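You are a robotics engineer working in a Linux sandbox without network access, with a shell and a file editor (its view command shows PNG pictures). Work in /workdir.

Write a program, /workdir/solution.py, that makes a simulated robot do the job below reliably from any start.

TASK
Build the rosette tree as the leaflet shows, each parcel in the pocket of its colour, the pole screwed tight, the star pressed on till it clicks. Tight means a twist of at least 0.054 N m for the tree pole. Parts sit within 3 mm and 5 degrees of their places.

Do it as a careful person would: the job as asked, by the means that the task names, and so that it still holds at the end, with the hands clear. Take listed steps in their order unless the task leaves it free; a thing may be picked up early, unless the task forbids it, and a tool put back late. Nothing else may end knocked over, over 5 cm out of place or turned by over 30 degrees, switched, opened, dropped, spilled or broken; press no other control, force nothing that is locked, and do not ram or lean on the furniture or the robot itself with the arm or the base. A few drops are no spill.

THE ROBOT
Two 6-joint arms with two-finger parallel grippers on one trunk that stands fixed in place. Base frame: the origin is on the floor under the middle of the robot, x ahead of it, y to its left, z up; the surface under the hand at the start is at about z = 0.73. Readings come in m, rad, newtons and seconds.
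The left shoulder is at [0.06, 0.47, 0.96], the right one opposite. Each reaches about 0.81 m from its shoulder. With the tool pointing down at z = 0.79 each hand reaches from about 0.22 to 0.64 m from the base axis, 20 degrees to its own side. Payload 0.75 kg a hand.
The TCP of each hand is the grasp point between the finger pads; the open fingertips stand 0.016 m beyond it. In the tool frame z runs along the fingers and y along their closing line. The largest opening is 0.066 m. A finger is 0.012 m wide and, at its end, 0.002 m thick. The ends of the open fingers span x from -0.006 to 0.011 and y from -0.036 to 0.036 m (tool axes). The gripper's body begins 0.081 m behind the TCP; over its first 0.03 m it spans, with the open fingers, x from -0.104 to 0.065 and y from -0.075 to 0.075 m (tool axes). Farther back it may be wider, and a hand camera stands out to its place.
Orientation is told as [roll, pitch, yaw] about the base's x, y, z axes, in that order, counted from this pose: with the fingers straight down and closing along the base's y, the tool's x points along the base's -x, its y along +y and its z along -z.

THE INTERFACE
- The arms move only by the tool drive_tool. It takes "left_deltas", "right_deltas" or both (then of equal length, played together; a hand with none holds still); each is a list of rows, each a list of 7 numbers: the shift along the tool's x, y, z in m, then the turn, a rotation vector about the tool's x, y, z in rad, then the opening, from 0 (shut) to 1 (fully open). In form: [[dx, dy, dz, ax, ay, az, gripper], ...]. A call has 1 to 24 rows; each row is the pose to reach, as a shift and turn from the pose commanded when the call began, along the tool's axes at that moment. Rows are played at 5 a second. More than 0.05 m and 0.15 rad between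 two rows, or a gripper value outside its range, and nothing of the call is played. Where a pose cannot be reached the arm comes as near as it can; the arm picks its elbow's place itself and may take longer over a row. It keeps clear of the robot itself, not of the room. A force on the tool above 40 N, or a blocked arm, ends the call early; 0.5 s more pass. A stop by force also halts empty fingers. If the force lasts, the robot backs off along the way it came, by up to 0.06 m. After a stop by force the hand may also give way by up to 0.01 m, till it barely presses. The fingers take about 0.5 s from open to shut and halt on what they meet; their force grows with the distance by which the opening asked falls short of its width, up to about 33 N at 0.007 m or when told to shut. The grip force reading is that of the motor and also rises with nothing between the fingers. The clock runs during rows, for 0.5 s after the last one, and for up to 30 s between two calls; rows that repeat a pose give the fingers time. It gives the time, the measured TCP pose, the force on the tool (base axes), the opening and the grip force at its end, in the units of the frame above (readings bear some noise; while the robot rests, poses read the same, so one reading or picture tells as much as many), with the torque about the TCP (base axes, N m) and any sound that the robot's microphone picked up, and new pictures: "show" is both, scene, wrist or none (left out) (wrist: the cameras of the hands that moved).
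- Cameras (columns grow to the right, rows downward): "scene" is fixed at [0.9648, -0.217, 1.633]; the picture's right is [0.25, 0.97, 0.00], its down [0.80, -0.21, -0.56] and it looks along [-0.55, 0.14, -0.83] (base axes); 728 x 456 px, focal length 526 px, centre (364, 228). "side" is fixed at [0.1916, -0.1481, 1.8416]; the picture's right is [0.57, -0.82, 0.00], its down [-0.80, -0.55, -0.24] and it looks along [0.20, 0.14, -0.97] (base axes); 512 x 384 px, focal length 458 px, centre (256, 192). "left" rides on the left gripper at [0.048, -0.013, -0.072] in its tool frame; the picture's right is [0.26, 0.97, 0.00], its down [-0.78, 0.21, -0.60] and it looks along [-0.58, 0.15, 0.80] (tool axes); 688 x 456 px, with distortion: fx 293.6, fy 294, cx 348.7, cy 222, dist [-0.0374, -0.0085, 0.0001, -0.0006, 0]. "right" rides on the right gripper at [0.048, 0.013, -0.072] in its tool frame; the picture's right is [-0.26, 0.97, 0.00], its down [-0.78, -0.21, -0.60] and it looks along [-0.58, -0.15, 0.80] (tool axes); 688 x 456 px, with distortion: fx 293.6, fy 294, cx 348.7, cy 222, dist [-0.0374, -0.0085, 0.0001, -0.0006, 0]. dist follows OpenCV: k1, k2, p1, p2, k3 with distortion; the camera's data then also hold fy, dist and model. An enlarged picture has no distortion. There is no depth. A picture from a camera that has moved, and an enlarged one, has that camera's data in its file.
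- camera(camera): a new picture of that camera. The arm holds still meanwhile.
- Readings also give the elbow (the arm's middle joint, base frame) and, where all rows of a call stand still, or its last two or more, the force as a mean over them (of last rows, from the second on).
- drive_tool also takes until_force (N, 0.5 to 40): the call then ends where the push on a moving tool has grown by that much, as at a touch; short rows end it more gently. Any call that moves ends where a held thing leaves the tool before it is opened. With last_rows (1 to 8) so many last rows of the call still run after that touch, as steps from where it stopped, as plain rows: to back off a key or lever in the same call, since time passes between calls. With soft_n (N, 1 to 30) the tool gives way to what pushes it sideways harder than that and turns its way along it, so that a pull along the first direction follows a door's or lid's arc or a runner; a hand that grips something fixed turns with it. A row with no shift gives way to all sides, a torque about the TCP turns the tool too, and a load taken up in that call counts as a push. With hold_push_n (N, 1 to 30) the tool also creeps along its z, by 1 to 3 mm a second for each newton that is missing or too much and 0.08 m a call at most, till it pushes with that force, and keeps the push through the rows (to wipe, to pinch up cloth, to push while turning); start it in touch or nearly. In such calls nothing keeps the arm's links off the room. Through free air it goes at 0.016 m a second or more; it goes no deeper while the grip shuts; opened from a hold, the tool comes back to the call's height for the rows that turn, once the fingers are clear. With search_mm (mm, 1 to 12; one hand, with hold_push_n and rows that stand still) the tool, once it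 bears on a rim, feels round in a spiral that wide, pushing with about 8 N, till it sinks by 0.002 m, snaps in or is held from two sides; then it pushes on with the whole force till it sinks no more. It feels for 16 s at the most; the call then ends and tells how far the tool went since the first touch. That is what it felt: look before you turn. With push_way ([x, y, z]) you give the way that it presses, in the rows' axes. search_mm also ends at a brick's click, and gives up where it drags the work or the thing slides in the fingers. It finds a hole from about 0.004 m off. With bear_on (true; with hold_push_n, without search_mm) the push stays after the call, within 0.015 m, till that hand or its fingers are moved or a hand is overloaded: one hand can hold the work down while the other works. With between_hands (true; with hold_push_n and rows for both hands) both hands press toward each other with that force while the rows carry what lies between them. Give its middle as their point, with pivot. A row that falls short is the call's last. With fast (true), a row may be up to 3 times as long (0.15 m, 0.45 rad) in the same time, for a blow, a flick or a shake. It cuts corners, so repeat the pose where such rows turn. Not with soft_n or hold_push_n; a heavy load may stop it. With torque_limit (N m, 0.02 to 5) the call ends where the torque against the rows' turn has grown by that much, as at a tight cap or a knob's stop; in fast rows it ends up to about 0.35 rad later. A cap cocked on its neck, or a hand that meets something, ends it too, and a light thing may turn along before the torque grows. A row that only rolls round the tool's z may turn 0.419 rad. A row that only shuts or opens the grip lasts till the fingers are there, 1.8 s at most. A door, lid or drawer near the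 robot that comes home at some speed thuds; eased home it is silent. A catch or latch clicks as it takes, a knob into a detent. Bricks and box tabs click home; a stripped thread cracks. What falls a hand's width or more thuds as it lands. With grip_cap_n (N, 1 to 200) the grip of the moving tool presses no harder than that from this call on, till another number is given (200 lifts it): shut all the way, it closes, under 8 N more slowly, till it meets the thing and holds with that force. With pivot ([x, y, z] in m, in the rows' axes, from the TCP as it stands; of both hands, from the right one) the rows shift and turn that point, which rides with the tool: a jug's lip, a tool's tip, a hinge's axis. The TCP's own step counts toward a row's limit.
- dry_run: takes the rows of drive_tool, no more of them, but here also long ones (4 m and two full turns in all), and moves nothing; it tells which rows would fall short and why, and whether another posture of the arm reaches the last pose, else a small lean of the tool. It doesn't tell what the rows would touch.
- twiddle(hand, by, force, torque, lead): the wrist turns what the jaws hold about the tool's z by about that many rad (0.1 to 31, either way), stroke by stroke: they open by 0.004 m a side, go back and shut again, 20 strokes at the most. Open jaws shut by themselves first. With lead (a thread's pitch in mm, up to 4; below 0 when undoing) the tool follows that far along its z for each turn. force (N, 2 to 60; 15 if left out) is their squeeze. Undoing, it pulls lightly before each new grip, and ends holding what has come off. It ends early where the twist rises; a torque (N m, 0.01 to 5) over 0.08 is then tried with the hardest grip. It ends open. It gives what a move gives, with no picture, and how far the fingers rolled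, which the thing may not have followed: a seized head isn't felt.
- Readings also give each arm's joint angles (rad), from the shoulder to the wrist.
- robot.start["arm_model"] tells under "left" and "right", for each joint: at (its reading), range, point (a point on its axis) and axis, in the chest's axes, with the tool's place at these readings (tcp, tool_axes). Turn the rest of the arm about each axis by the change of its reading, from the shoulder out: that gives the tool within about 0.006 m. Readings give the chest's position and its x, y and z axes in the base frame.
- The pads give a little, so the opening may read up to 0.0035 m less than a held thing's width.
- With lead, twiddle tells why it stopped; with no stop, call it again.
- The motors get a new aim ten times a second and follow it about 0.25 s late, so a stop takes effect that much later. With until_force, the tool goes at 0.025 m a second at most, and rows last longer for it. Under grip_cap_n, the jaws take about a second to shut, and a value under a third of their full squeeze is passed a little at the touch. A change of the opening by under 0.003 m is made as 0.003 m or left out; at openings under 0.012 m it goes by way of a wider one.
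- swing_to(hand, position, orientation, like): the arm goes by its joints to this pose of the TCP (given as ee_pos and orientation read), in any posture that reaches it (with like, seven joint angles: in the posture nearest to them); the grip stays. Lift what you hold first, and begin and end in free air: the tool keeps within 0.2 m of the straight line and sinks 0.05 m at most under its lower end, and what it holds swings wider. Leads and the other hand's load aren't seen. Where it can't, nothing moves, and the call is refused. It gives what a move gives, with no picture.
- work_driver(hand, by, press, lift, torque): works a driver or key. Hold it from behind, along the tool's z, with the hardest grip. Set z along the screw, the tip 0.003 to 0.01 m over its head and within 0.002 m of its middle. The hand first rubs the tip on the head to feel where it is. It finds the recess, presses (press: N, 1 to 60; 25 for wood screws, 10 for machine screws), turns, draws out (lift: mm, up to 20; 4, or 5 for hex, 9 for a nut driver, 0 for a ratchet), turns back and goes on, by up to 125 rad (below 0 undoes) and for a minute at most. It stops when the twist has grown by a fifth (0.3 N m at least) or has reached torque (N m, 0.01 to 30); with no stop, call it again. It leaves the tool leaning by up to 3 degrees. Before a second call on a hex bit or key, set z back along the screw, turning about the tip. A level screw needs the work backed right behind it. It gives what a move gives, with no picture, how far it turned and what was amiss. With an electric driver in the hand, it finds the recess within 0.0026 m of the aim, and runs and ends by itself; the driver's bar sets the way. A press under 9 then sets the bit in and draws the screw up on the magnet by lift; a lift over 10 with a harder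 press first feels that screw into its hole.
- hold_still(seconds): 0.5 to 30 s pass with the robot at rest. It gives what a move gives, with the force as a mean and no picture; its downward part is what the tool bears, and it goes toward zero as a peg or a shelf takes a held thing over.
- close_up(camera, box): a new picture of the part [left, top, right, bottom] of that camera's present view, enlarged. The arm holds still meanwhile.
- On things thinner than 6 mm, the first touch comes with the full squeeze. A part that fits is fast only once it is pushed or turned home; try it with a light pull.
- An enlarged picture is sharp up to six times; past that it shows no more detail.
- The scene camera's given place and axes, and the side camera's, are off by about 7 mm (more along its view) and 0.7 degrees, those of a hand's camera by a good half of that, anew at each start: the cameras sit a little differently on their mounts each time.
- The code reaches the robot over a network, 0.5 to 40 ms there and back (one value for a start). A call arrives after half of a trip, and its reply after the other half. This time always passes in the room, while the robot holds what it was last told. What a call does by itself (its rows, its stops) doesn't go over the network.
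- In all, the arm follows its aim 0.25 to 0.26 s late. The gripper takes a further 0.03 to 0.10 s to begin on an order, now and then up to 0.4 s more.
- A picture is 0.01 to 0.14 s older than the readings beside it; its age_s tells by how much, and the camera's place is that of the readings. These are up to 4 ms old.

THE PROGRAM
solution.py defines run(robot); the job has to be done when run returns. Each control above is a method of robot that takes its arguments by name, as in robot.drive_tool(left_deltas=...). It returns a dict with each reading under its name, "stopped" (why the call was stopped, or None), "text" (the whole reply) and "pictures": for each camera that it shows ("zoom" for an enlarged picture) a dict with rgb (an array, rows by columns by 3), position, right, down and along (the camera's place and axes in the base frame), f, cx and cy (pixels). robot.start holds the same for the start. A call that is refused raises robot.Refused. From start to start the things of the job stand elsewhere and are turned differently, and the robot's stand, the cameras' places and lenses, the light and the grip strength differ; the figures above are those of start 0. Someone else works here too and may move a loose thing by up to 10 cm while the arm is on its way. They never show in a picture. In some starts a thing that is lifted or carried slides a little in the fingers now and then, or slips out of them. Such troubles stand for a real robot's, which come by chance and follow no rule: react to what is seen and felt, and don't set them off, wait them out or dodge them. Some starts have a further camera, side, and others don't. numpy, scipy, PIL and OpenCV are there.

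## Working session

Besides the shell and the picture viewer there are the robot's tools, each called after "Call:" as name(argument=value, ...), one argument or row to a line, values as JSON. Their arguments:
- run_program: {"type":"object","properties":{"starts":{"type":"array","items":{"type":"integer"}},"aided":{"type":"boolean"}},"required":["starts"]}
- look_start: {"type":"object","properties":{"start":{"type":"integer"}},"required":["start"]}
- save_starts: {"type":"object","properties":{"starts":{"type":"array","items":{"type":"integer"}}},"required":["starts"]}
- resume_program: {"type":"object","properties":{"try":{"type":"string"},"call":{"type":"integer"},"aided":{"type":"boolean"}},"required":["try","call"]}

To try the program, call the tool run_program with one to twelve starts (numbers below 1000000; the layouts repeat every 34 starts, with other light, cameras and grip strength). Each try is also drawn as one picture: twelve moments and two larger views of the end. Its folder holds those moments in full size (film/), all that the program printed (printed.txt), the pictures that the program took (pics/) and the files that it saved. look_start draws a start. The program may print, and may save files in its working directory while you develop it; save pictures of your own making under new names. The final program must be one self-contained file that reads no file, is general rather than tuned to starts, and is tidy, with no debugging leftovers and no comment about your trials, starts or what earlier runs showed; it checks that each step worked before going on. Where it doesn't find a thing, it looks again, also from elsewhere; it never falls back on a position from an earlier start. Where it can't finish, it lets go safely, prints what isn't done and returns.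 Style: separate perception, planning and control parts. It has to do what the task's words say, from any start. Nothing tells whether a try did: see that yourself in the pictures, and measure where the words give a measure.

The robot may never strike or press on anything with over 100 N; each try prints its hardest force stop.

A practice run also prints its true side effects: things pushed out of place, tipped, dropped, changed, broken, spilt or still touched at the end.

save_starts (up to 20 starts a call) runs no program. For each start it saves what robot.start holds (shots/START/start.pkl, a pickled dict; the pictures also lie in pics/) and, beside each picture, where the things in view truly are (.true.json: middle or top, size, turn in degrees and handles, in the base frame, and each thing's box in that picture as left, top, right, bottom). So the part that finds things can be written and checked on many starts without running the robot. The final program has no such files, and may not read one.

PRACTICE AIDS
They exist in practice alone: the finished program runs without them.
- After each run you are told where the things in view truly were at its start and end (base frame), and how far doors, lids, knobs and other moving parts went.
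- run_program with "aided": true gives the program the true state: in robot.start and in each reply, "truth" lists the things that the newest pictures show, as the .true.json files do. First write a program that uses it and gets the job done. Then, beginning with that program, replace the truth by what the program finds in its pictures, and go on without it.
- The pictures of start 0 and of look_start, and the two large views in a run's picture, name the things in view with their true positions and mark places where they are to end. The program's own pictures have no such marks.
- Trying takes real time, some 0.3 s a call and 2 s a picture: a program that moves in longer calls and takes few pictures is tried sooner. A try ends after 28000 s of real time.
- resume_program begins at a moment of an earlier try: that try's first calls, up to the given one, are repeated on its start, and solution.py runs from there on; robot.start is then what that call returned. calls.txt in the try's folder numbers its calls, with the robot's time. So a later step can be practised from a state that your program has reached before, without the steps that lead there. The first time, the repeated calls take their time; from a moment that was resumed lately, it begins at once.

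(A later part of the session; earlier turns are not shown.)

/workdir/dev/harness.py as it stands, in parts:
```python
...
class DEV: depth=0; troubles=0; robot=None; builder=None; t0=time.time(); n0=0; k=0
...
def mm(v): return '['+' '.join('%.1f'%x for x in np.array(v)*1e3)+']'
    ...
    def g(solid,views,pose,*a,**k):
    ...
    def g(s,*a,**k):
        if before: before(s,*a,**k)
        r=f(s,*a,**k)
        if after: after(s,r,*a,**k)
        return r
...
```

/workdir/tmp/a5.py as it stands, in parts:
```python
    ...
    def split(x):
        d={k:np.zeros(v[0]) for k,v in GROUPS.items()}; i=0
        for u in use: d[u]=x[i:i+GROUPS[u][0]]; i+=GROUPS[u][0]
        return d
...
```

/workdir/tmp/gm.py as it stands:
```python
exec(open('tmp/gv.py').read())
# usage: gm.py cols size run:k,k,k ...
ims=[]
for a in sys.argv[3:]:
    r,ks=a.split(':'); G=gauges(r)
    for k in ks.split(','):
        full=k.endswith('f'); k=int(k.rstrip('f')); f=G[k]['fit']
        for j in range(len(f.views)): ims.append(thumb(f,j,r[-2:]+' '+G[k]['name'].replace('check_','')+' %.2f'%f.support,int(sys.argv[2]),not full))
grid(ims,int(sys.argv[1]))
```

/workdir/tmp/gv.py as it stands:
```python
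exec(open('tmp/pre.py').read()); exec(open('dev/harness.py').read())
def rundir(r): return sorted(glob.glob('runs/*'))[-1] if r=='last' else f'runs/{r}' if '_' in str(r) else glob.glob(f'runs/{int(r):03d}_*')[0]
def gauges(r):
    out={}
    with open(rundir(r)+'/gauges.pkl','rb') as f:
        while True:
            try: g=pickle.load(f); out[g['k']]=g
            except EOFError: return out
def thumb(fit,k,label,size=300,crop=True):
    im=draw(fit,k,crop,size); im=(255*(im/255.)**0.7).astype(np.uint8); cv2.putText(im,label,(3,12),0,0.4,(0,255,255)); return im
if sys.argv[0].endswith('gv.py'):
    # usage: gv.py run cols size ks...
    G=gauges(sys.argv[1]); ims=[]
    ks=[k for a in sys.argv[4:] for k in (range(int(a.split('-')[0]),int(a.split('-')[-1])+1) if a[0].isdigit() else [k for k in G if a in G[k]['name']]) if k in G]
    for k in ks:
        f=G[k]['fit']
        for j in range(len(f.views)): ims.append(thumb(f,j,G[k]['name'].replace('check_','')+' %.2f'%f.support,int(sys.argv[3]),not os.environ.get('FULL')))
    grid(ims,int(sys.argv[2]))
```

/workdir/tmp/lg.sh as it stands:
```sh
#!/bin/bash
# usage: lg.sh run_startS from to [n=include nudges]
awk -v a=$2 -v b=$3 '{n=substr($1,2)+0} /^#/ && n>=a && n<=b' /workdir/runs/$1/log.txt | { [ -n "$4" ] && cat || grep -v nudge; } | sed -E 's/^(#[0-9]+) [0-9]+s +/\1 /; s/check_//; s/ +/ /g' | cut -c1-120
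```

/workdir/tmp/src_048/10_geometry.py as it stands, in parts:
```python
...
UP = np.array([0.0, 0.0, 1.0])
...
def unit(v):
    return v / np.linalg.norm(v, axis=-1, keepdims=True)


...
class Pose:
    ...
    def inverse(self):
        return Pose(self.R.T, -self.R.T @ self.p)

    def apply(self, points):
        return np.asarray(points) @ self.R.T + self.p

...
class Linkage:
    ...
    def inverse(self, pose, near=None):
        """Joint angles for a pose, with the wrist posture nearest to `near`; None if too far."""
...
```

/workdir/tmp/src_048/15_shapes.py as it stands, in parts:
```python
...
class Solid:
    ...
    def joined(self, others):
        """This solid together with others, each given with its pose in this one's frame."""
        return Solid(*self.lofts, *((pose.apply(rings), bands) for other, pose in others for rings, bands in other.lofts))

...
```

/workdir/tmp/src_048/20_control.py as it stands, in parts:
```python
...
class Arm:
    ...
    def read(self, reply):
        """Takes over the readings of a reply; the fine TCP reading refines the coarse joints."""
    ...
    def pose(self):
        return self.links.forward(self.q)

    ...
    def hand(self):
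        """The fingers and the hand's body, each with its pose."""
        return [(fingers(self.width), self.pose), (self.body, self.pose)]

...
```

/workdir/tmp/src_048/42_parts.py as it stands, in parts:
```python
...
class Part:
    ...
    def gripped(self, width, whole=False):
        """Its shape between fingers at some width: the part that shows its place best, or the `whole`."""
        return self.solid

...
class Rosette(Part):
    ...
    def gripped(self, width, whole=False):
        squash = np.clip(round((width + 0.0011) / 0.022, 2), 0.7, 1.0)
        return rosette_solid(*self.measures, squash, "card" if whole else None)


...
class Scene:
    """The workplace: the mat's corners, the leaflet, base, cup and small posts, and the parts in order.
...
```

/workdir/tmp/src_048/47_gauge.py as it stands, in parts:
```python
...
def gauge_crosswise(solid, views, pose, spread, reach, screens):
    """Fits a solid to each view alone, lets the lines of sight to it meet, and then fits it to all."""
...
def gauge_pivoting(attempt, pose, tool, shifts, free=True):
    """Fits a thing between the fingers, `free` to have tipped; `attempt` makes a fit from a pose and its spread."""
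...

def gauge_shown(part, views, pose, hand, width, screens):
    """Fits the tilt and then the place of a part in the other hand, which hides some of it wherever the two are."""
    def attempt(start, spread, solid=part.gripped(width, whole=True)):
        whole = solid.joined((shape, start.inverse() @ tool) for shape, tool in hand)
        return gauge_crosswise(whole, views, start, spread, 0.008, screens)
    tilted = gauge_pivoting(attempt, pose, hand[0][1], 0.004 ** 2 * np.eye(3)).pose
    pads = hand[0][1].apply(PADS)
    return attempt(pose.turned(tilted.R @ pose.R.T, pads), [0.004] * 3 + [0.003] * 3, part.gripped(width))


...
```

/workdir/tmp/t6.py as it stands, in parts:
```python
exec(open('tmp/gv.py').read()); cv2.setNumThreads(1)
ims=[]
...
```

```bash
cd /workdir && cat src/15_shapes.py && python3 tmp/gm.py 2 600 048_start1:124f,144f
```

```text
# =============================================================================================
# The shapes of the parts and of the hand
# =============================================================================================

class Solid:
    """A surface of quadrilaterals that knows which of its edges a camera sees.

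    Each loft is a stack of closed rings, listed so that the outside is on the right when one
    walks along the rings' own way (counter-clockwise) with the next ring overhead. It comes with
    one material per band; bands whose material is None only hide other things.
    """

    def __init__(self, *lofts):
        self.lofts, quads, materials, edges, sides = lofts, [], [], [], []
        for rings, bands in lofts:
            count, first = rings.shape[1], len(quads)
            for k, j in itertools.product(range(len(bands)), range(count)):
                here, after = first + k * count + j, (j + 1) % count
                quads.append([rings[k, j], rings[k, after], rings[k + 1, after], rings[k + 1, j]])
                materials.append(bands[k])
                edges.append([rings[k, after], rings[k + 1, after]])
                sides.append([here, here - j + after])
                if k:
                    edges.append([rings[k, j], rings[k, after]])
                    sides.append([here, here - count])
        self.quads, self.materials = np.array(quads), np.array(materials, object)
        normals = np.cross(self.quads[:, 2] - self.quads[:, 0], self.quads[:, 3] - self.quads[:, 1])
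        self.areas, self.normals = np.linalg.norm(normals, axis=1) / 2, unit(normals)
        drawn = np.array([m is not None for m in materials])[np.array(sides)].all(1)
        self.edges, self.sides = np.array(edges)[drawn], np.array(sides)[drawn]
        self.sharp = (self.normals[self.sides[:, 0]] * self.normals[self.sides[:, 1]]).sum(1) < 0.8

    @property
    def middle(self):
        return self.edges.mean((0, 1))

    def joined(self, others):
        """This solid together with others, each given with its pose in this one's frame."""
        return Solid(*self.lofts, *((pose.apply(rings), bands) for other, pose in others for rings, bands in other.lofts))

    def cloud(self, spacing):
        """Points all over the surface, about `spacing` apart."""
        points = []
        for a, b, c, d in self.quads:
            u, v = (np.linspace(0, 1, int(np.linalg.norm(spans, axis=1).max() / spacing) + 2)[:, None]
                    for spans in ([b - a, c - d], [d - a, c - b]))
            points.append(((a + u * (b - a)) * (1 - v[:, None]) + (d + u * (c - d)) * v[:, None]).reshape(-1, 3))
        points = np.concatenate(points)
        return points[np.unique(np.round(points / spacing / 0.7), axis=0, return_index=True)[1]]

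    def facing(self, eye):
        return ((eye - self.quads[:, 0]) * self.normals).sum(1) > 0

    def hides(self, points, eye):
        """Which points lie behind this solid, seen from `eye`."""
        front = self.facing(eye)
        quads, normals, rays = self.quads[front] - eye, self.normals[front], points - eye
        walls = np.cross(np.roll(quads, -1, axis=1), quads)
        within = (rays @ walls.reshape(-1, 3).T).reshape(len(points), len(quads), 4).min(2) >= -1e-14
        return (within & (rays @ normals.T < (quads[:, 0] * normals).sum(1) - 1.5e-4)).any(1)

    def outline(self, eye, spacing):
        """Points and directions along the creases and contours that are seen from `eye`."""
        front = self.facing(eye)[self.sides].sum(1)
        edges = self.edges[(front == 1) | (self.sharp & (front == 2))]
        spans = edges[:, 1] - edges[:, 0]
        ends = np.cumsum(np.linalg.norm(spans, axis=1))
        places = np.arange(spacing / 2, ends[-1], spacing)
        which = np.searchsorted(ends, places)
        along = unit(spans[which])
        points = edges[which, 1] - along * (ends[which] - places)[:, None]
        seen = ~self.hides(points, eye)
        return points[seen], along[seen]


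def ring(xy, z):
    return np.c_[xy, np.full(len(xy), z)]


def lathe(profile, bands, count=24):
    """A loft round the z axis through (radius, height) points in millimetres, from the foot up."""
    angles = np.arange(count) * 2 * np.pi / count
    circle = np.c_[np.cos(angles), np.sin(angles)] * 2 / (1 + math.cos(np.pi / count))
    return np.array([ring(r * circle, z) for r, z in profile]) / 1000, bands


def prism(polygon, profile, bands, centre=(0, 0)):
    """A loft of a polygon through (scale, height) points, in millimetres."""
    return np.array([ring(scale * np.array(polygon) + centre, z) for scale, z in profile]) / 1000, bands


SQUARE = [(0.5, -0.5), (0.5, 0.5), (-0.5, 0.5), (-0.5, -0.5)]
CROSS = [rot_z(k * np.pi / 2)[:2, :2] @ corner for k in range(4) for corner in [(13.1, -2.05), (13.1, 2.05), (2.05, 2.05)]]
BORE = [(6.5, 0), (5.55, -0.95)]
POCKETS = [(colour, np.array([0.036 * x, 0.036 * y, -0.008]))
           for colour, x, y in [("blue", 1, 1), ("blue", -1, -1), ("red", 1, -1), ("red", -1, 1)]]
BASE_HEIGHT, POCKET_DEPTH, POLE_LENGTH, STUD_LENGTH = 0.022, 0.008, 0.230, 0.0065

# Each part's frame lies in the middle of its top; the star's at the mouth of its socket.
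BEAD = Solid(lathe([(5.55, -9.05), (6.5, -10), (8.8, -10), (10.1, -8.5), (10.8, -6.7), (11, -5), (10.8, -3.3),
                    (10.1, -1.5), (8.8, 0)] + BORE + [(5.55, -9.05)], ["bore"] + ["red"] * 8 + ["bore"] * 2))
TRUNK = Solid(lathe([(0, -50), (13, -50), (13, -0.2), (12.8, 0)] + BORE + [(5.55, -49)], ["brown"] * 4 + ["bore"] * 2))
CUP = Solid(lathe([(0, -32), (14, -32), (14, 0), (6.3, 0), (6.3, -20)], ["wood"] * 3 + ["bore"]))
POLE = Solid(lathe([(0, -236.5), (3, -236.5), (3, -230), (5, -230), (5, -1.8), (3.2, 0), (0, 0)],
                   ["steel"] * 2 + ["wood"] * 4))
POLE_TOP = Solid(lathe([(5, -30), (5, -1.8), (3.2, 0), (0, 0)], ["wood"] * 3))
POLE_FOOT = Solid(lathe([(0, -6.5), (3, -6.5), (3, 0), (5, 0), (5, 60)], ["steel"] * 2 + ["wood"] * 2))
POLE_HEEL = Solid(lathe([(0, 0), (5, 0), (5, 5)], ["wood"] * 2))
PARCEL = Solid(prism(SQUARE, [(0, -24), (23, -24), (26, -22.45), (26, 0), (0, 0)], ["paper"] * 4),
               prism(CROSS, [(1, -21.5), (1, 0.2), (0, 0.2)], ["ribbon"] * 2))
POST = Solid(lathe([(0, -9), (4, -9), (4, 0), (0, 0)], ["wood"] * 3))
LEAFLET = Solid(prism([(0, -215), (4, -215), (4, 215), (0, 215)], [(1, 0), (1, 330), (0.9, 331)], ["paper"] * 2))


def base_solid(size=120, pocket=27, hole=3.5):
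    lofts = [prism(SQUARE, [(size, -8), (size, 0), (size - 1, 0)], ["brown"] * 2),
             lathe([(8, 0), (hole, 0), (hole, -8)], ["brown", "bore"])]
    for colour, floor in POCKETS:
        rings, bands = prism(SQUARE, [(size / 2, 0), (pocket, 0), (pocket, -8), (0, -8)],
                             ["brown", "brown", colour], 1000 * floor[:2])
        rings[0, :, :2] += np.sign(floor[:2]) * size / 4000 - floor[:2]
        lofts.append((rings, bands))
    return Solid(*lofts)


BASE = base_solid()


@functools.lru_cache(64)
def rosette_solid(radius, foot, squash=1.0, pleats=None):
    """The hub, which a grip squashes along y, in the hull of the pleats, of which only the contour can count."""
    hull = [(0, -15), (radius, -foot), (radius, 0.1 - foot), (radius, 5.3 - foot), (radius - 0.1, 5.4 - foot), (11.1, -11.7)]
    rings, bands = lathe(hull + [(11, -11.6), (11, 0)] + BORE + [(5.55, -14)],
                         [None, None, pleats, None, pleats, None, "wood", "wood", "bore", "bore"])
    rings[5:, :, 1] *= squash
    return Solid((rings, bands))


def star_solid():
    angles = np.pi / 2 + np.arange(10) * np.pi / 5
    points = np.c_[np.cos(angles), np.sin(angles)] * np.tile([25, 12.3], 5)[:, None]
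    rings, bands = prism(points, [(0, -4), (1, -4), (1, 4), (0, 4)], ["glitter"] * 3, (0, 27))
    socket = lathe([(5.3, 10), (5.3, 1), (6.3, 0), (9.7, 0), (9.7, 16), (0, 16)], ["bore"] * 2 + ["gold"] * 3)
    return Solid((rings[..., [2, 0, 1]], bands), socket)


STAR = star_solid()


PADS = np.array([0.004, 0.0, 0.012])


@functools.lru_cache(64)
def fingers(width):
    """Both fingers at an opening, in the tool's frame."""
    sections = [(-72, -20, 20, 7.5, 29), (-52, -29, 28, 6.8, 28), (-34, -22.5, 17, 5.0, 25), (16.3, -1.6, 8.3, 0, 1.6)]
    rings = np.array([ring([(x1, y0), (x1, y1), (x0, y1), (x0, y0)], z) for z, x0, x1, y0, y1 in sections])
    rings = np.r_[rings, rings[-1:] * 0 + rings[-1].mean(0)] / 1000 + [0, width / 2, 0]
    return Solid(*[(side + [0, 0.001, 0], [None] * 4) for side in (rings, rings[:, ::-1] * [1, -1, 1])])


def slab(outline, y0, y1):
    """A part of the hand: an outline in the tool's x and z, drawn out along y."""
    rings, bands = prism(outline, [(0, y0), (1, y0), (1, y1), (0, y1)], [None] * 3, np.zeros(2))
    rings[[0, -1], :, :2] = rings[1, :, :2].mean(0)
    return rings[..., [0, 2, 1]], bands


def hand_body(side):
    """The fingers' rail, the motor and wrist, the hand's camera, and the bracket opposite."""
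    camera = 13 if side == "right" else -13
    return Solid(slab([(-35, -72), (30, -72), (30, -102), (-35, -102)], -75, 75),
                 slab([(-35, -102), (35, -102), (35, -225), (-35, -225)], -40, 40),
                 slab([(43, -71), (65, -71), (65, -93), (30, -105), (30, -90)], camera - 14, camera + 14),
                 slab([(-35, -95), (-95, -88), (-104, -93), (-113, -115), (-80, -135), (-35, -125)], -35, 35))
```

View /workdir/tmp/a.png

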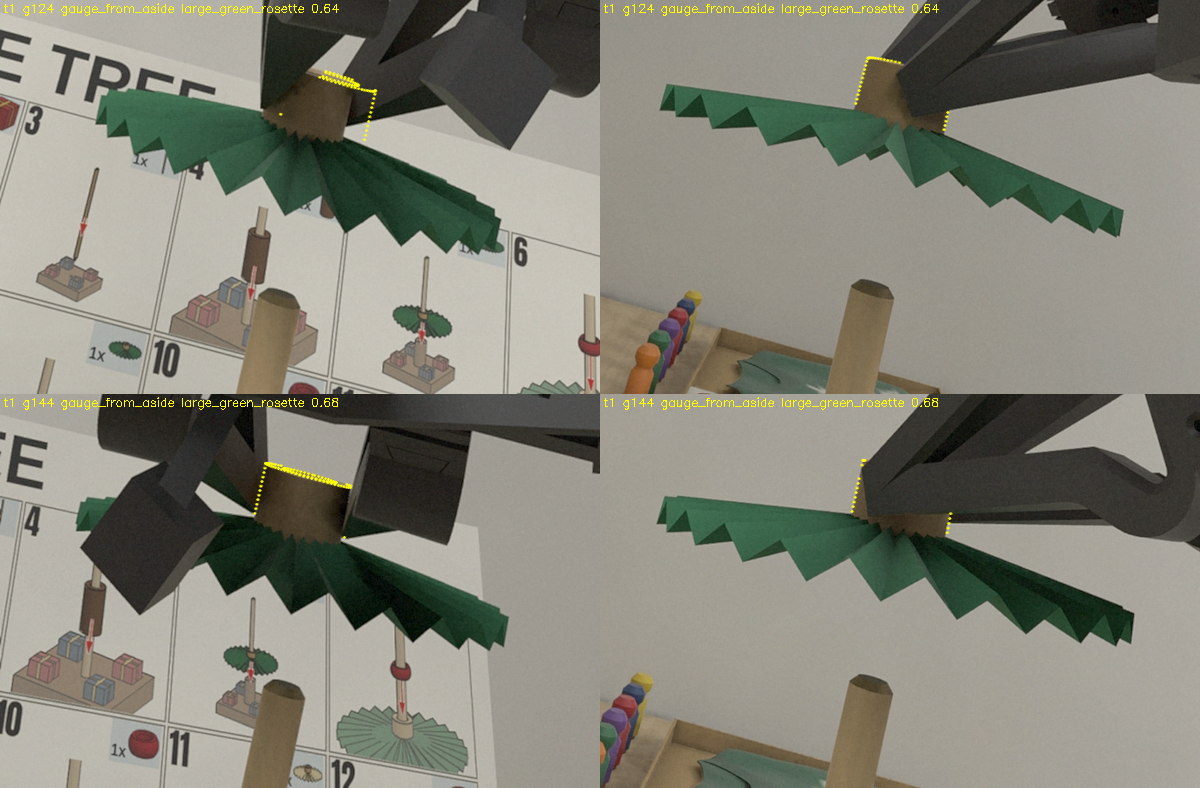

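```bash
cd /workdir && nproc && cat tmp/pre.py && cat > tmp/ev_shown.py <<'EOF'
exec(open('tmp/gv.py').read())
import multiprocessing as mp
def part_of(name):
    return next(p for p in Scene().parts if p.name.replace(' ','_')==name)
def one(job):
    r,k=job; g=G[r][k]; f=g['fit']; part=part_of(g['name'].split()[-1]); hand,width,screens=g['a']; pose=g['pose']; views=f.views
    def attempt(start, spread, solid=part.gripped(width, whole=True),reach=0.008):
        whole = solid.joined((shape, start.inverse() @ tool) for shape, tool in hand)
        return gauge_crosswise(whole, views, start, spread, reach, screens)
    w=gauge_pivoting(attempt, pose, hand[0][1], 0.004 ** 2 * np.eye(3))
    h=attempt(w.pose,[0.002]*3+[0.003]*3,part.gripped(width),0.003)
    tool=hand[0][1]; ax=np.array([unit(np.cross(tool.R[:,1],UP)),tool.R[:,1],UP])
    d=lambda p:mm(ax@(p.apply(part.tip)-f.pose.apply(part.tip)))
    return f"{r[4:]} g{k} {part.name[:12]:12} old {f.support:.2f} {mm(f.pose.p-pose.p)} whole {w.support:.2f} {d(w.pose)} hub {h.support:.2f} {d(h.pose)}"
G={};jobs=[]
for r in sys.argv[1:]:
    G[r]={k:g for k,g in gauges(r).items() if g['f']=='gauge_shown' and len(g['fit'].views)==2 and 'rosette' in g['name']}
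    jobs+=[(r,k) for k in G[r]]
with mp.Pool(4) as p:
    for l in p.imap(one,jobs): print(l)
EOF
time OMP_NUM_THREADS=1 python3 tmp/ev_shown.py 048_start1 048_start52 048_start14 048_start6 048_start12 048_start10 048_start11 048_start13 048_start36 048_start39
```

```text
2
import glob
for f in sorted(glob.glob('/workdir/src/*.py')): exec(open(f).read())
exec(open('/workdir/dev/devtools.py').read())
exec(open('/workdir/dev/plot.py').read())
import json
class FakeRobot:
    def __init__(s,i): s.start=pickle.load(open(f'/workdir/shots/{i}/start.pkl','rb'))
def ortho(v,origin,ex,ey,xr,yr,s=4000,step=0.01,gain=1.0,grid_on=True):
    xs=np.arange(xr[0],xr[1],1/s); ys=np.arange(yr[0],yr[1],1/s)
    P=np.array(origin)+xs[None,:,None]*np.array(ex)+ys[:,None,None]*np.array(ey)
    px=v.project(P).astype(np.float32)
    im=cv2.remap(v.rgb[...,::-1],px[...,0],px[...,1],cv2.INTER_CUBIC)
    if gain!=1: im=(255*(im/255.)**(1/gain)).astype(np.uint8)
    im=np.ascontiguousarray(im)
    if grid_on:
        ov=im.copy()
        for x in np.arange(np.ceil(xr[0]/step),xr[1]/step):
            c=int(round((x*step-xr[0])*s)); cv2.line(ov,(c,0),(c,im.shape[0]),(0,255,255) if x else (0,0,255),1)
        for y in np.arange(np.ceil(yr[0]/step),yr[1]/step):
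            c=int(round((y*step-yr[0])*s)); cv2.line(ov,(0,c),(im.shape[1],c),(0,255,255) if y else (0,0,255),1)
        im=cv2.addWeighted(im,0.65,ov,0.35,0)
        for x in np.arange(np.ceil(xr[0]/step),xr[1]/step): cv2.putText(im,'%g'%round(x*step*1e3,1),(int((x*step-xr[0])*s)-8,10),0,0.35,(255,255,255))
        for y in np.arange(np.ceil(yr[0]/step),yr[1]/step): cv2.putText(im,'%g'%round(y*step*1e3,1),(0,int((y*step-yr[0])*s)+3),0,0.35,(255,255,255))
    return im
def tri(vs,pxs):
    A=np.zeros((3,3)); b=np.zeros(3)
    for v,p in zip(vs,pxs):
        r=v.rays([p])[0]; M=np.eye(3)-np.outer(r,r); A+=M; b+=M@v.pose.p
    X=np.linalg.solve(A,b); return X,[np.linalg.norm(v.project(X)-p).round(1) for v,p in zip(vs,pxs)]
def circ(v,pxs,z):
    P=v.onto_level(pxs,z)[:,:2]; s=np.linalg.lstsq(np.c_[2*P,np.ones(len(P))],(P**2).sum(1),rcond=None)[0]
    return s[:2],2e3*np.sqrt(s[2]+s[:2]@s[:2])
def draw(fit,k=0,crop=True,size=460,col=(0,255,255),im=None):
    v=fit.views[k]; e=Edges(fit.solid,fit.pose,v,fit.spacing,fit.screens[k]); im=np.ascontiguousarray(v.rgb[...,::-1])
    lo,hi=(np.maximum(e.pixels.min(0)-25,0).astype(int),np.minimum(e.pixels.max(0)+25,v.size).astype(int)) if crop and len(e.pixels) else (np.zeros(2,int),np.array(v.size))
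    s=size/max(hi-lo); im=cv2.resize(im[lo[1]:hi[1],lo[0]:hi[0]],None,fx=s,fy=s,interpolation=cv2.INTER_CUBIC)
    for p in (e.pixels-lo+0.5)*s-0.5: cv2.circle(im,tuple((p*16).astype(int).tolist()),12,col,-1,cv2.LINE_AA,4)
    return np.ascontiguousarray(im[::-1,::-1])
def tell(n,f): 
    C=np.sqrt(np.diag(np.linalg.inv(f.information))) if hasattr(f,'information') else np.zeros(6)
    print(n,(f.pose.p*1e3).round(2),'tilt',np.degrees(f.pose.R[:2,2]).round(2),'sup %.2f sc %.2f'%(f.support,f.score),'sd',(C[:3]*1e3).round(2),np.degrees(C[3:]).round(1))
def big_set(st):
    fn=f'/workdir/tmp/big{st}.pkl'
    if os.path.exists(fn): return load_views(fn)
    run=f'/workdir/runs/004_start{st}'
    L=pickle.load(open(run+'/log.pkl','rb')); fs=[f for f in sorted(glob.glob(run+'/pics/*.png')) if not f.split('/')[-1].startswith('000')]
    arms={s:Arm(FakeRobot(st),s) for s in('left','right')}; views=[]
    for r,f in zip([r for r in L if r['tag']=='pic'],fs):
        v=View(dict(r['pic'],rgb=cv2.imread(f)[...,::-1]),r['cam']); v.motor=arms[v.side].links.from_readings(r['q']); v.width=0.066; views.append(v)
    pts,m=calibrate(arms,views[::2])
    for v in views: v.pose=arms[v.side].true_camera(v); v.tool=arms[v.side].links.forward(v.motor+arms[v.side].offsets)
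    save_views(fn,views,pts=pts,cal={s:np.r_[a.offsets,a.lens_error.p,rot_log(a.lens_error.R)] for s,a in arms.items()}); return load_views(fn)
def solve_dims(make,x0,groups,reach=0.0008,sp=0.001,S=[.01,.01,.01,.1,.1,.1],rounds=4,free=None):
    """groups: list of (views, pose). Gauss-Newton on the dimensions with a pose per group."""
    x=np.array(x0,float); poses=[p for _,p in groups]; free=range(len(x)) if free is None else free
    for it in range(rounds):
        solid=make(*x); H=np.eye(len(x))*1.0; g=np.zeros(len(x)); alts=[make(*(x+0.01*np.eye(len(x))[k])) for k in range(len(x))]
        for gi,(vs,_) in enumerate(groups):
            f=Fit(solid,vs,poses[gi],S,sp).refine((2*reach,reach,reach)); poses[gi]=f.pose; Js=[];ms=[];ws=[]
            for e in f.edges():
                off,st=e.find(reach); v=e.view
                # nearest model edge for each point
                A,B=[v.project(f.pose.apply(solid.edges[:,k])) for k in(0,1)]; d=B-A
                t=np.clip(((e.pixels[:,None]-A)*d).sum(2)/((d*d).sum(1)+1e-9),0,1); dist=np.linalg.norm(A+t[...,None]*d-e.pixels[:,None],axis=2)
                front=solid.facing(f.pose.inverse().apply(v.pose.p))[solid.sides].sum(1); dist[:,~((front==1)|(solid.sharp&(front==2)))]=1e9
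                w=dist.argmin(1); t=t[np.arange(len(w)),w][:,None]
                def px(s): return v.project(f.pose.apply(s.edges[w,0]*(1-t)+s.edges[w,1]*t))
                Jx=np.stack([((px(a)-px(solid))*e.normals).sum(1)/0.01*(k in free) for k,a in enumerate(alts)],1)
                Js.append(np.c_[np.einsum("nij,nj->ni",e.by_pose,e.normals),Jx]/e.scale[:,None]); m=off/e.scale; ms.append(m)
                ws.append(st*e.weights/np.hypot(0.0002,1/e.scale)**2/(1+(m/np.maximum(0.4*reach,0.7/e.scale))**2)**2)
            J=np.concatenate(Js);m=np.concatenate(ms);w=np.concatenate(ws); N=J.T@(w[:,None]*J); b=J.T@(w*m); Ci=np.linalg.inv(N[:6,:6]+f.prior)
            H+=N[6:,6:]-N[6:,:6]@Ci@N[:6,6:]; g+=b[6:]-N[6:,:6]@Ci@b[:6]
        x+=np.linalg.solve(H,g)
    print('dims',x.round(2),'sd',np.sqrt(np.diag(np.linalg.inv(H))).round(2),[(p.p*1e3).round(1) for p in poses]); return x,poses
def truth(i):
    out={}
    for f in glob.glob(f'/workdir/shots/{i}/pics/*.true.json'):
        for t in json.load(open(f))['things']: out[t['name'],tuple(t['centre'])]=t
    return list(out.values())
def survey(st,run='900'):
    d=load_views(f'/workdir/data/{run}_start{st}/cal.pkl'); A={s:Arm(FakeRobot(st),s) for s in('left','right')}
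    for s,a in A.items():
        c=d['cal'][s]; a.offsets=c[:6]; a.lens_error=Pose(rot_exp(c[9:]),c[6:9])
    return A,d['views'],d['pts']
def tracks_of(st,views):
    fn=f'/workdir/tmp/trk{st}.pkl'
    if not os.path.exists(fn): pickle.dump(find_tracks(views),open(fn,'wb'))
    return pickle.load(open(fn,'rb'))
start1 g74 giant green  old 0.92 [-0.4 3.9 0.3] whole 0.76 [0.0 -0.1 -0.6] hub 0.94 [-0.0 -0.0 -0.0]
start1 g102 huge cream r old 0.66 [1.3 3.5 0.2] whole 0.76 [-0.0 -0.1 -0.1] hub 0.72 [-0.0 0.0 -0.0]
start1 g124 large green  old 0.64 [1.8 -1.3 0.3] whole 0.66 [1.4 4.9 -0.6] hub 0.68 [1.5 4.9 -0.2]
start1 g140 large green  old 0.84 [2.8 3.7 -1.3] whole 0.61 [-0.1 -0.0 -0.5] hub 0.77 [0.0 -0.0 -0.0]
start1 g144 large green  old 0.68 [2.1 2.6 -0.1] whole 0.77 [-0.4 0.7 0.1] hub 0.67 [-0.4 0.8 -0.2]
start52 g86 giant green  old 0.83 [1.7 1.4 0.4] whole 0.73 [0.0 -0.1 -0.6] hub 0.75 [0.0 0.0 0.1]
start52 g111 huge cream r old 0.85 [0.4 4.1 -0.1] whole 0.82 [-0.0 -0.1 -0.0] hub 0.64 [0.0 0.0 -0.0]
start52 g116 huge cream r old 0.81 [0.9 3.8 -0.4] whole 0.83 [0.0 -0.1 -0.1] hub 0.64 [0.0 0.0 -0.0]
start52 g122 huge cream r old 0.85 [0.7 3.6 0.4] whole 0.85 [0.0 -0.1 -0.0] hub 0.71 [-0.0 0.0 -0.0]
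start52 g129 huge cream r old 0.95 [0.2 3.3 0.6] whole 0.89 [-0.0 -0.0 0.0] hub 0.80 [0.0 0.0 -0.3]
start52 g147 large green  old 0.72 [2.9 5.2 -0.4] whole 0.83 [-0.0 -0.0 -0.0] hub 0.62 [-0.2 -0.3 -0.3]
start52 g153 large green  old 0.75 [3.5 5.1 -0.8] whole 0.82 [-0.0 0.0 0.1] hub 0.60 [-0.2 -0.4 0.1]
start52 g158 large green  old 0.77 [3.6 5.4 0.1] whole 0.82 [-0.0 -0.1 0.5] hub 0.67 [-0.2 -0.4 0.2]
start52 g164 large green  old 0.55 [3.0 5.3 3.3] whole 0.42 [-2.4 -4.1 0.3] hub 0.57 [-1.9 -3.5 0.3]
start52 g168 large green  old 0.74 [3.6 2.0 -1.0] whole 0.78 [-0.0 0.0 -0.4] hub 0.83 [-0.1 -0.0 0.0]
start52 g186 medium cream old 0.87 [0.5 1.9 1.1] whole 0.59 [-0.0 -0.0 -0.4] hub 0.86 [-0.0 0.0 -0.0]
start52 g204 small green  old 0.88 [0.5 4.4 0.2] whole 0.80 [-0.1 -0.1 0.5] hub 0.67 [0.0 0.1 -0.1]
start52 g209 small green  old 0.93 [1.8 4.0 -0.7] whole 0.62 [-0.0 0.0 0.1] hub 0.85 [-0.0 -0.0 0.0]
start52 g233 little cream old 0.96 [1.6 2.3 1.0] whole 0.69 [-0.0 -0.0 -0.1] hub 0.95 [-0.0 0.0 -0.0]
start52 g254 tiny green r old 0.94 [2.8 4.3 0.5] whole 0.61 [-0.0 -0.1 0.4] hub 0.86 [0.0 0.1 -0.2]
start14 g76 giant green  old 0.81 [0.4 2.0 0.2] whole 0.74 [0.1 1.4 -0.2] hub 0.78 [0.1 1.1 0.1]
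start14 g92 giant green  old 0.88 [-0.0 1.8 0.4] whole 0.93 [0.0 -0.0 -0.2] hub 0.84 [0.0 0.1 0.0]
start14 g112 huge cream r old 0.71 [1.8 0.7 1.1] whole 0.76 [0.0 -0.1 -0.2] hub 0.71 [0.0 -0.1 -0.0]
start14 g135 large green  old 0.64 [2.2 1.5 0.7] whole 0.70 [-0.0 -0.0 0.3] hub 0.54 [0.0 0.0 -0.0]
start14 g154 medium cream old 0.95 [0.6 1.9 0.6] whole 0.85 [0.0 -0.0 -0.0] hub 0.94 [-0.1 0.5 0.1]
start14 g174 small green  old 0.72 [2.3 2.4 0.8] whole 0.61 [-0.1 -0.1 0.1] hub 0.59 [0.0 -0.0 0.1]
start14 g195 little cream old 0.93 [-0.1 1.7 0.6] whole 0.65 [0.0 0.0 -0.1] hub 0.95 [-0.0 0.0 0.0]
start14 g215 tiny green r old 0.57 [1.3 1.6 1.1] whole 0.49 [0.0 0.0 -0.3] hub 0.51 [-0.0 0.0 0.0]
start6 g78 giant green  old 0.83 [2.9 2.8 1.1] whole 0.73 [-0.2 1.4 -0.4] hub 0.75 [-0.2 1.4 -0.0]
start6 g97 huge cream r old 0.73 [2.7 4.5 0.8] whole 0.73 [0.0 0.1 -0.3] hub 0.69 [0.1 0.0 -0.0]
start6 g116 large green  old 0.73 [1.8 4.4 0.5] whole 0.78 [0.0 0.1 0.0] hub 0.65 [0.0 0.0 0.1]
start6 g135 medium cream old 0.91 [1.7 4.8 -0.0] whole 0.74 [-0.0 0.0 0.1] hub 0.85 [-0.0 -0.0 -0.0]
start6 g154 small green  old 0.63 [3.6 4.2 0.6] whole 0.72 [-0.0 0.1 0.2] hub 0.52 [0.0 0.0 0.0]
start6 g177 little cream old 0.83 [1.4 3.3 0.3] whole 0.68 [0.3 -2.3 0.3] hub 0.58 [0.4 -2.4 0.4]
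start6 g198 tiny green r old 0.87 [2.6 3.7 0.8] whole 0.68 [-0.0 -0.0 -0.0] hub 0.69 [0.0 0.0 0.0]
start6 g207 tiny green r old 0.88 [2.4 3.4 1.1] whole 0.67 [-0.0 -0.0 -0.0] hub 0.70 [0.0 0.0 -0.4]
start12 g74 giant green  old 0.90 [1.1 -2.1 0.8] whole 0.86 [-0.0 -0.0 -0.4] hub 0.87 [-0.0 0.0 0.0]
start12 g90 giant green  old 0.93 [1.5 -2.0 -0.8] whole 0.60 [-0.0 -0.1 -0.3] hub 0.88 [-0.0 0.0 -0.0]
start12 g109 huge cream r old 0.88 [1.0 -1.0 0.9] whole 0.75 [0.0 0.0 -0.0] hub 0.87 [0.0 0.0 -0.0]
start12 g128 large green  old 0.65 [-0.0 0.3 1.2] whole 0.77 [-0.0 0.1 -0.1] hub 0.66 [-0.0 0.1 -0.0]
start12 g148 medium cream old 0.66 [-0.5 -0.4 1.0] whole 0.73 [0.0 0.0 -0.2] hub 0.66 [0.0 0.0 -0.0]
start12 g170 small green  old 0.66 [0.6 -1.0 0.9] whole 0.71 [0.0 -0.0 -0.2] hub 0.68 [0.0 -0.0 0.0]
start12 g188 little cream old 0.83 [1.3 -2.0 1.2] whole 0.73 [-0.0 0.0 0.1] hub 0.80 [0.0 -0.0 0.0]
start12 g210 tiny green r old 0.82 [0.6 -1.3 1.4] whole 0.61 [-0.0 0.0 0.2] hub 0.83 [-0.0 -0.0 0.1]
start10 g65 giant green  old 0.63 [-0.7 5.8 1.1] whole 0.72 [-0.1 -1.4 -0.3] hub 0.65 [-0.1 -1.7 -0.3]
start10 g87 huge cream r old 0.63 [0.3 4.7 -2.2] whole 0.75 [-0.0 -0.7 1.3] hub 0.66 [0.0 0.1 1.2]
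start10 g110 large green  old 0.68 [0.3 2.9 0.5] whole 0.74 [0.1 -0.4 0.0] hub 0.63 [-0.0 0.0 0.0]
start10 g130 medium cream old 0.90 [-0.8 3.9 1.9] whole 0.78 [0.0 -0.0 -0.4] hub 0.84 [0.0 -0.0 -0.0]
start10 g148 small green  old 0.70 [0.3 3.5 0.9] whole 0.74 [-0.0 -0.2 -0.2] hub 0.65 [-0.0 -0.0 -0.0]
start10 g167 little cream old 0.93 [-0.2 4.1 1.0] whole 0.57 [0.0 -0.0 -0.2] hub 0.84 [-0.0 -0.0 0.0]
start10 g187 tiny green r old 0.85 [0.2 3.2 -0.3] whole 0.52 [-0.0 -0.0 0.1] hub 0.76 [0.0 -0.0 0.0]
start11 g70 giant green  old 0.90 [-1.6 3.0 1.1] whole 0.72 [0.0 0.1 -0.3] hub 0.91 [-0.0 -0.0 0.0]
start11 g90 huge cream r old 0.98 [0.4 0.5 0.8] whole 0.75 [-0.0 -0.0 -0.1] hub 0.98 [-0.0 -0.0 0.0]
start11 g112 large green  old 0.77 [0.4 -1.1 1.5] whole 0.74 [0.0 0.0 -0.3] hub 0.75 [0.0 0.0 -0.2]
start11 g132 medium cream old 0.72 [-0.2 3.9 0.5] whole 0.68 [-0.1 -0.8 -0.0] hub 0.67 [-0.1 -1.6 -0.1]
start11 g152 small green  old 0.81 [0.4 0.7 0.6] whole 0.61 [0.0 0.0 0.1] hub 0.84 [0.0 -0.0 0.0]
start11 g176 little cream old 0.91 [-2.1 2.5 0.2] whole 0.56 [0.0 -0.0 -0.1] hub 0.92 [0.0 -0.0 0.0]
start11 g195 tiny green r old 0.94 [-0.6 -0.4 0.2] whole 0.67 [0.0 0.0 -0.0] hub 0.94 [-0.0 -0.0 -0.0]
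start13 g80 giant green  old 0.94 [-0.9 -0.7 -0.5] whole 0.76 [-0.0 -0.0 -0.2] hub 0.91 [-0.0 -0.0 -0.0]
start13 g102 huge cream r old 0.65 [0.2 0.4 0.3] whole 0.72 [0.0 -0.0 -0.0] hub 0.64 [-0.0 0.0 0.0]
start13 g122 large green  old 0.70 [1.0 0.7 0.2] whole 0.74 [0.0 0.0 -0.0] hub 0.69 [0.0 -0.0 -0.0]
start13 g141 medium cream old 0.69 [0.4 0.0 1.2] whole 0.66 [-0.0 0.1 -0.1] hub 0.58 [-0.0 0.1 0.1]
start13 g159 small green  old 0.82 [0.4 -1.0 -0.1] whole 0.68 [0.0 -0.0 -0.1] hub 0.79 [-0.0 -0.0 0.0]
start13 g178 little cream old 0.90 [0.5 -0.7 -0.3] whole 0.62 [0.0 0.0 0.2] hub 0.91 [0.0 -0.0 -0.0]
start13 g202 tiny green r old 0.69 [0.3 -0.8 -0.3] whole 0.54 [0.0 0.0 0.6] hub 0.69 [0.0 -0.0 0.1]
start36 g77 giant green  old 0.75 [-0.2 6.1 1.2] whole 0.78 [0.1 -0.0 -0.3] hub 0.81 [-0.0 -0.0 -0.2]
start36 g96 huge cream r old 0.86 [0.1 5.7 0.0] whole 0.80 [-0.0 -0.0 -0.3] hub 0.57 [0.0 0.0 -0.1]
start36 g118 large green  old 0.89 [-0.1 6.1 -0.0] whole 0.79 [-0.0 -0.0 -0.3] hub 0.62 [-0.0 0.0 -0.2]
start36 g139 medium cream old 0.68 [-0.7 5.6 1.1] whole 0.67 [-0.0 -0.0 -0.0] hub 0.66 [-0.1 0.0 -0.1]
start36 g159 small green  old 0.82 [0.1 6.5 -0.1] whole 0.66 [-0.0 -0.0 -0.0] hub 0.62 [-0.0 0.0 -0.0]
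start36 g181 little cream old 0.96 [0.3 4.6 1.3] whole 0.61 [0.0 -0.0 -0.2] hub 0.94 [0.0 -0.0 -0.0]
start36 g199 tiny green r old 0.88 [-0.6 5.7 -0.2] whole 0.63 [-0.1 -0.1 0.2] hub 0.72 [0.0 -0.0 0.0]
start39 g76 giant green  old 0.93 [1.6 5.1 1.3] whole 0.75 [0.0 -0.1 -0.5] hub 0.94 [-0.0 1.1 -0.1]
start39 g96 huge cream r old 0.61 [1.7 5.3 0.1] whole 0.75 [-0.0 -0.2 -0.2] hub 0.62 [-0.0 0.0 -0.0]
start39 g116 large green  old 0.75 [1.6 5.1 0.6] whole 0.74 [-0.0 -0.0 -0.2] hub 0.66 [-0.0 0.0 0.0]
start39 g135 medium cream old 0.98 [1.1 4.7 0.7] whole 0.82 [-0.1 -0.1 -0.4] hub 0.88 [0.0 -0.1 0.0]
start39 g158 small green  old 0.83 [1.4 6.2 0.3] whole 0.76 [-0.0 -0.0 -0.0] hub 0.54 [-0.0 0.0 -0.4]
start39 g177 little cream old 0.77 [2.6 4.2 1.2] whole 0.63 [0.1 -0.0 0.0] hub 0.57 [0.2 0.0 0.1]
start39 g195 tiny green r old 0.80 [1.1 5.5 0.3] whole 0.57 [-0.0 -0.1 0.0] hub 0.67 [0.0 0.0 0.0]
real	2m2.121s
user	3m50.975s
sys	0m2.118s
```

```bash
cd /workdir && tmp/lg.sh 048_start1 1701 1716 n; python3 tmp/gm.py 2 600 048_start1:145f,146f,147f
```

```text
#1701 g142 bearings POLE_TOP n1 sup 0.88 d [-0.0 -3.5 -0.4] [-0.1 0.1 -0.0]
#1701 g143 bearings POLE_TOP n1 sup 0.88 d [-0.1 -3.2 0.2] [0.1 -0.0 0.0]
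#1701 g144 gauge_from_aside large_green_rosette n2 sup 0.68 d [2.1 2.6 -0.1] [0.3 1.9 0.2]
#1701 adopt shift [-1.9 -2.6 0.1]
#1703 nudge [-0.6 -0.0 -2.9] step [0.8 1.8 9.5 0.0 -6.5 9.4] err [1.1 0.3 9.7 -1.0 -4.5 8.0]
#1704 nudge [0.4 -0.1 1.1] step [-1.0 0.0 -4.2 0.0 0.9 -1.9] err [-0.7 0.4 -3.9 0.2 2.0 0.4]
#1705 nudge [0.1 0.9 -4.7] step [0.7 1.6 4.8 0.0 -2.4 1.7] err [0.4 7.5 1.7 0.6 -3.7 5.1]
#1706 nudge [-0.1 -0.2 1.0] step [-0.3 -7.9 -0.8 -1.2 3.2 -4.4] err [0.1 1.9 -6.2 0.2 6.4 -2.5]
#1707 nudge [0.2 0.5 1.8] step [0.0 -1.2 4.9 0.0 -5.6 1.6] err [-0.0 -0.7 -4.9 -0.0 1.6 1.4]
#1708 nudge [-0.3 -0.4 -2.9] step [0.0 0.4 5.4 0.0 -2.0 -1.1] err [-0.5 -1.7 10.9 1.5 -7.4 -0.8]
#1709 nudge [-0.6 -0.9 -0.9] step [0.3 0.6 -9.1 -1.7 5.9 1.6] err [-0.1 -0.5 3.5 1.5 1.6 -1.5]
#1710 nudge [0.4 -0.0 0.8] step [0.0 4.3 0.0 -1.5 -3.6 7.8] err [0.1 0.3 -0.9 -3.7 1.3 8.3]
#1712 g145 gauge_from_aside large_green_rosette n1 sup 0.54 d [-0.3 -0.4 0.4] [-0.1 -0.3 -0.0]
#1712 ENTRY depth -0.2 off 0.2 tilt 1 slip [-0.2 -0.1 0.4]
#1713 nudge [-0.2 -0.2 0.4] step [0.0 2.3 3.8 3.0 -3.8 -3.9] err [-0.1 -2.3 2.7 -0.6 -1.0 2.2]
#1715 g146 gauge_from_aside large_green_rosette n1 sup 0.25 d [2.1 -1.9 1.4] [17.3 31.8 0.1]
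#1715 TROUBLE the large green rosette does not sit well in the hand
#1715 RECOVER
#1716 DELIVER large green rosette 2
```

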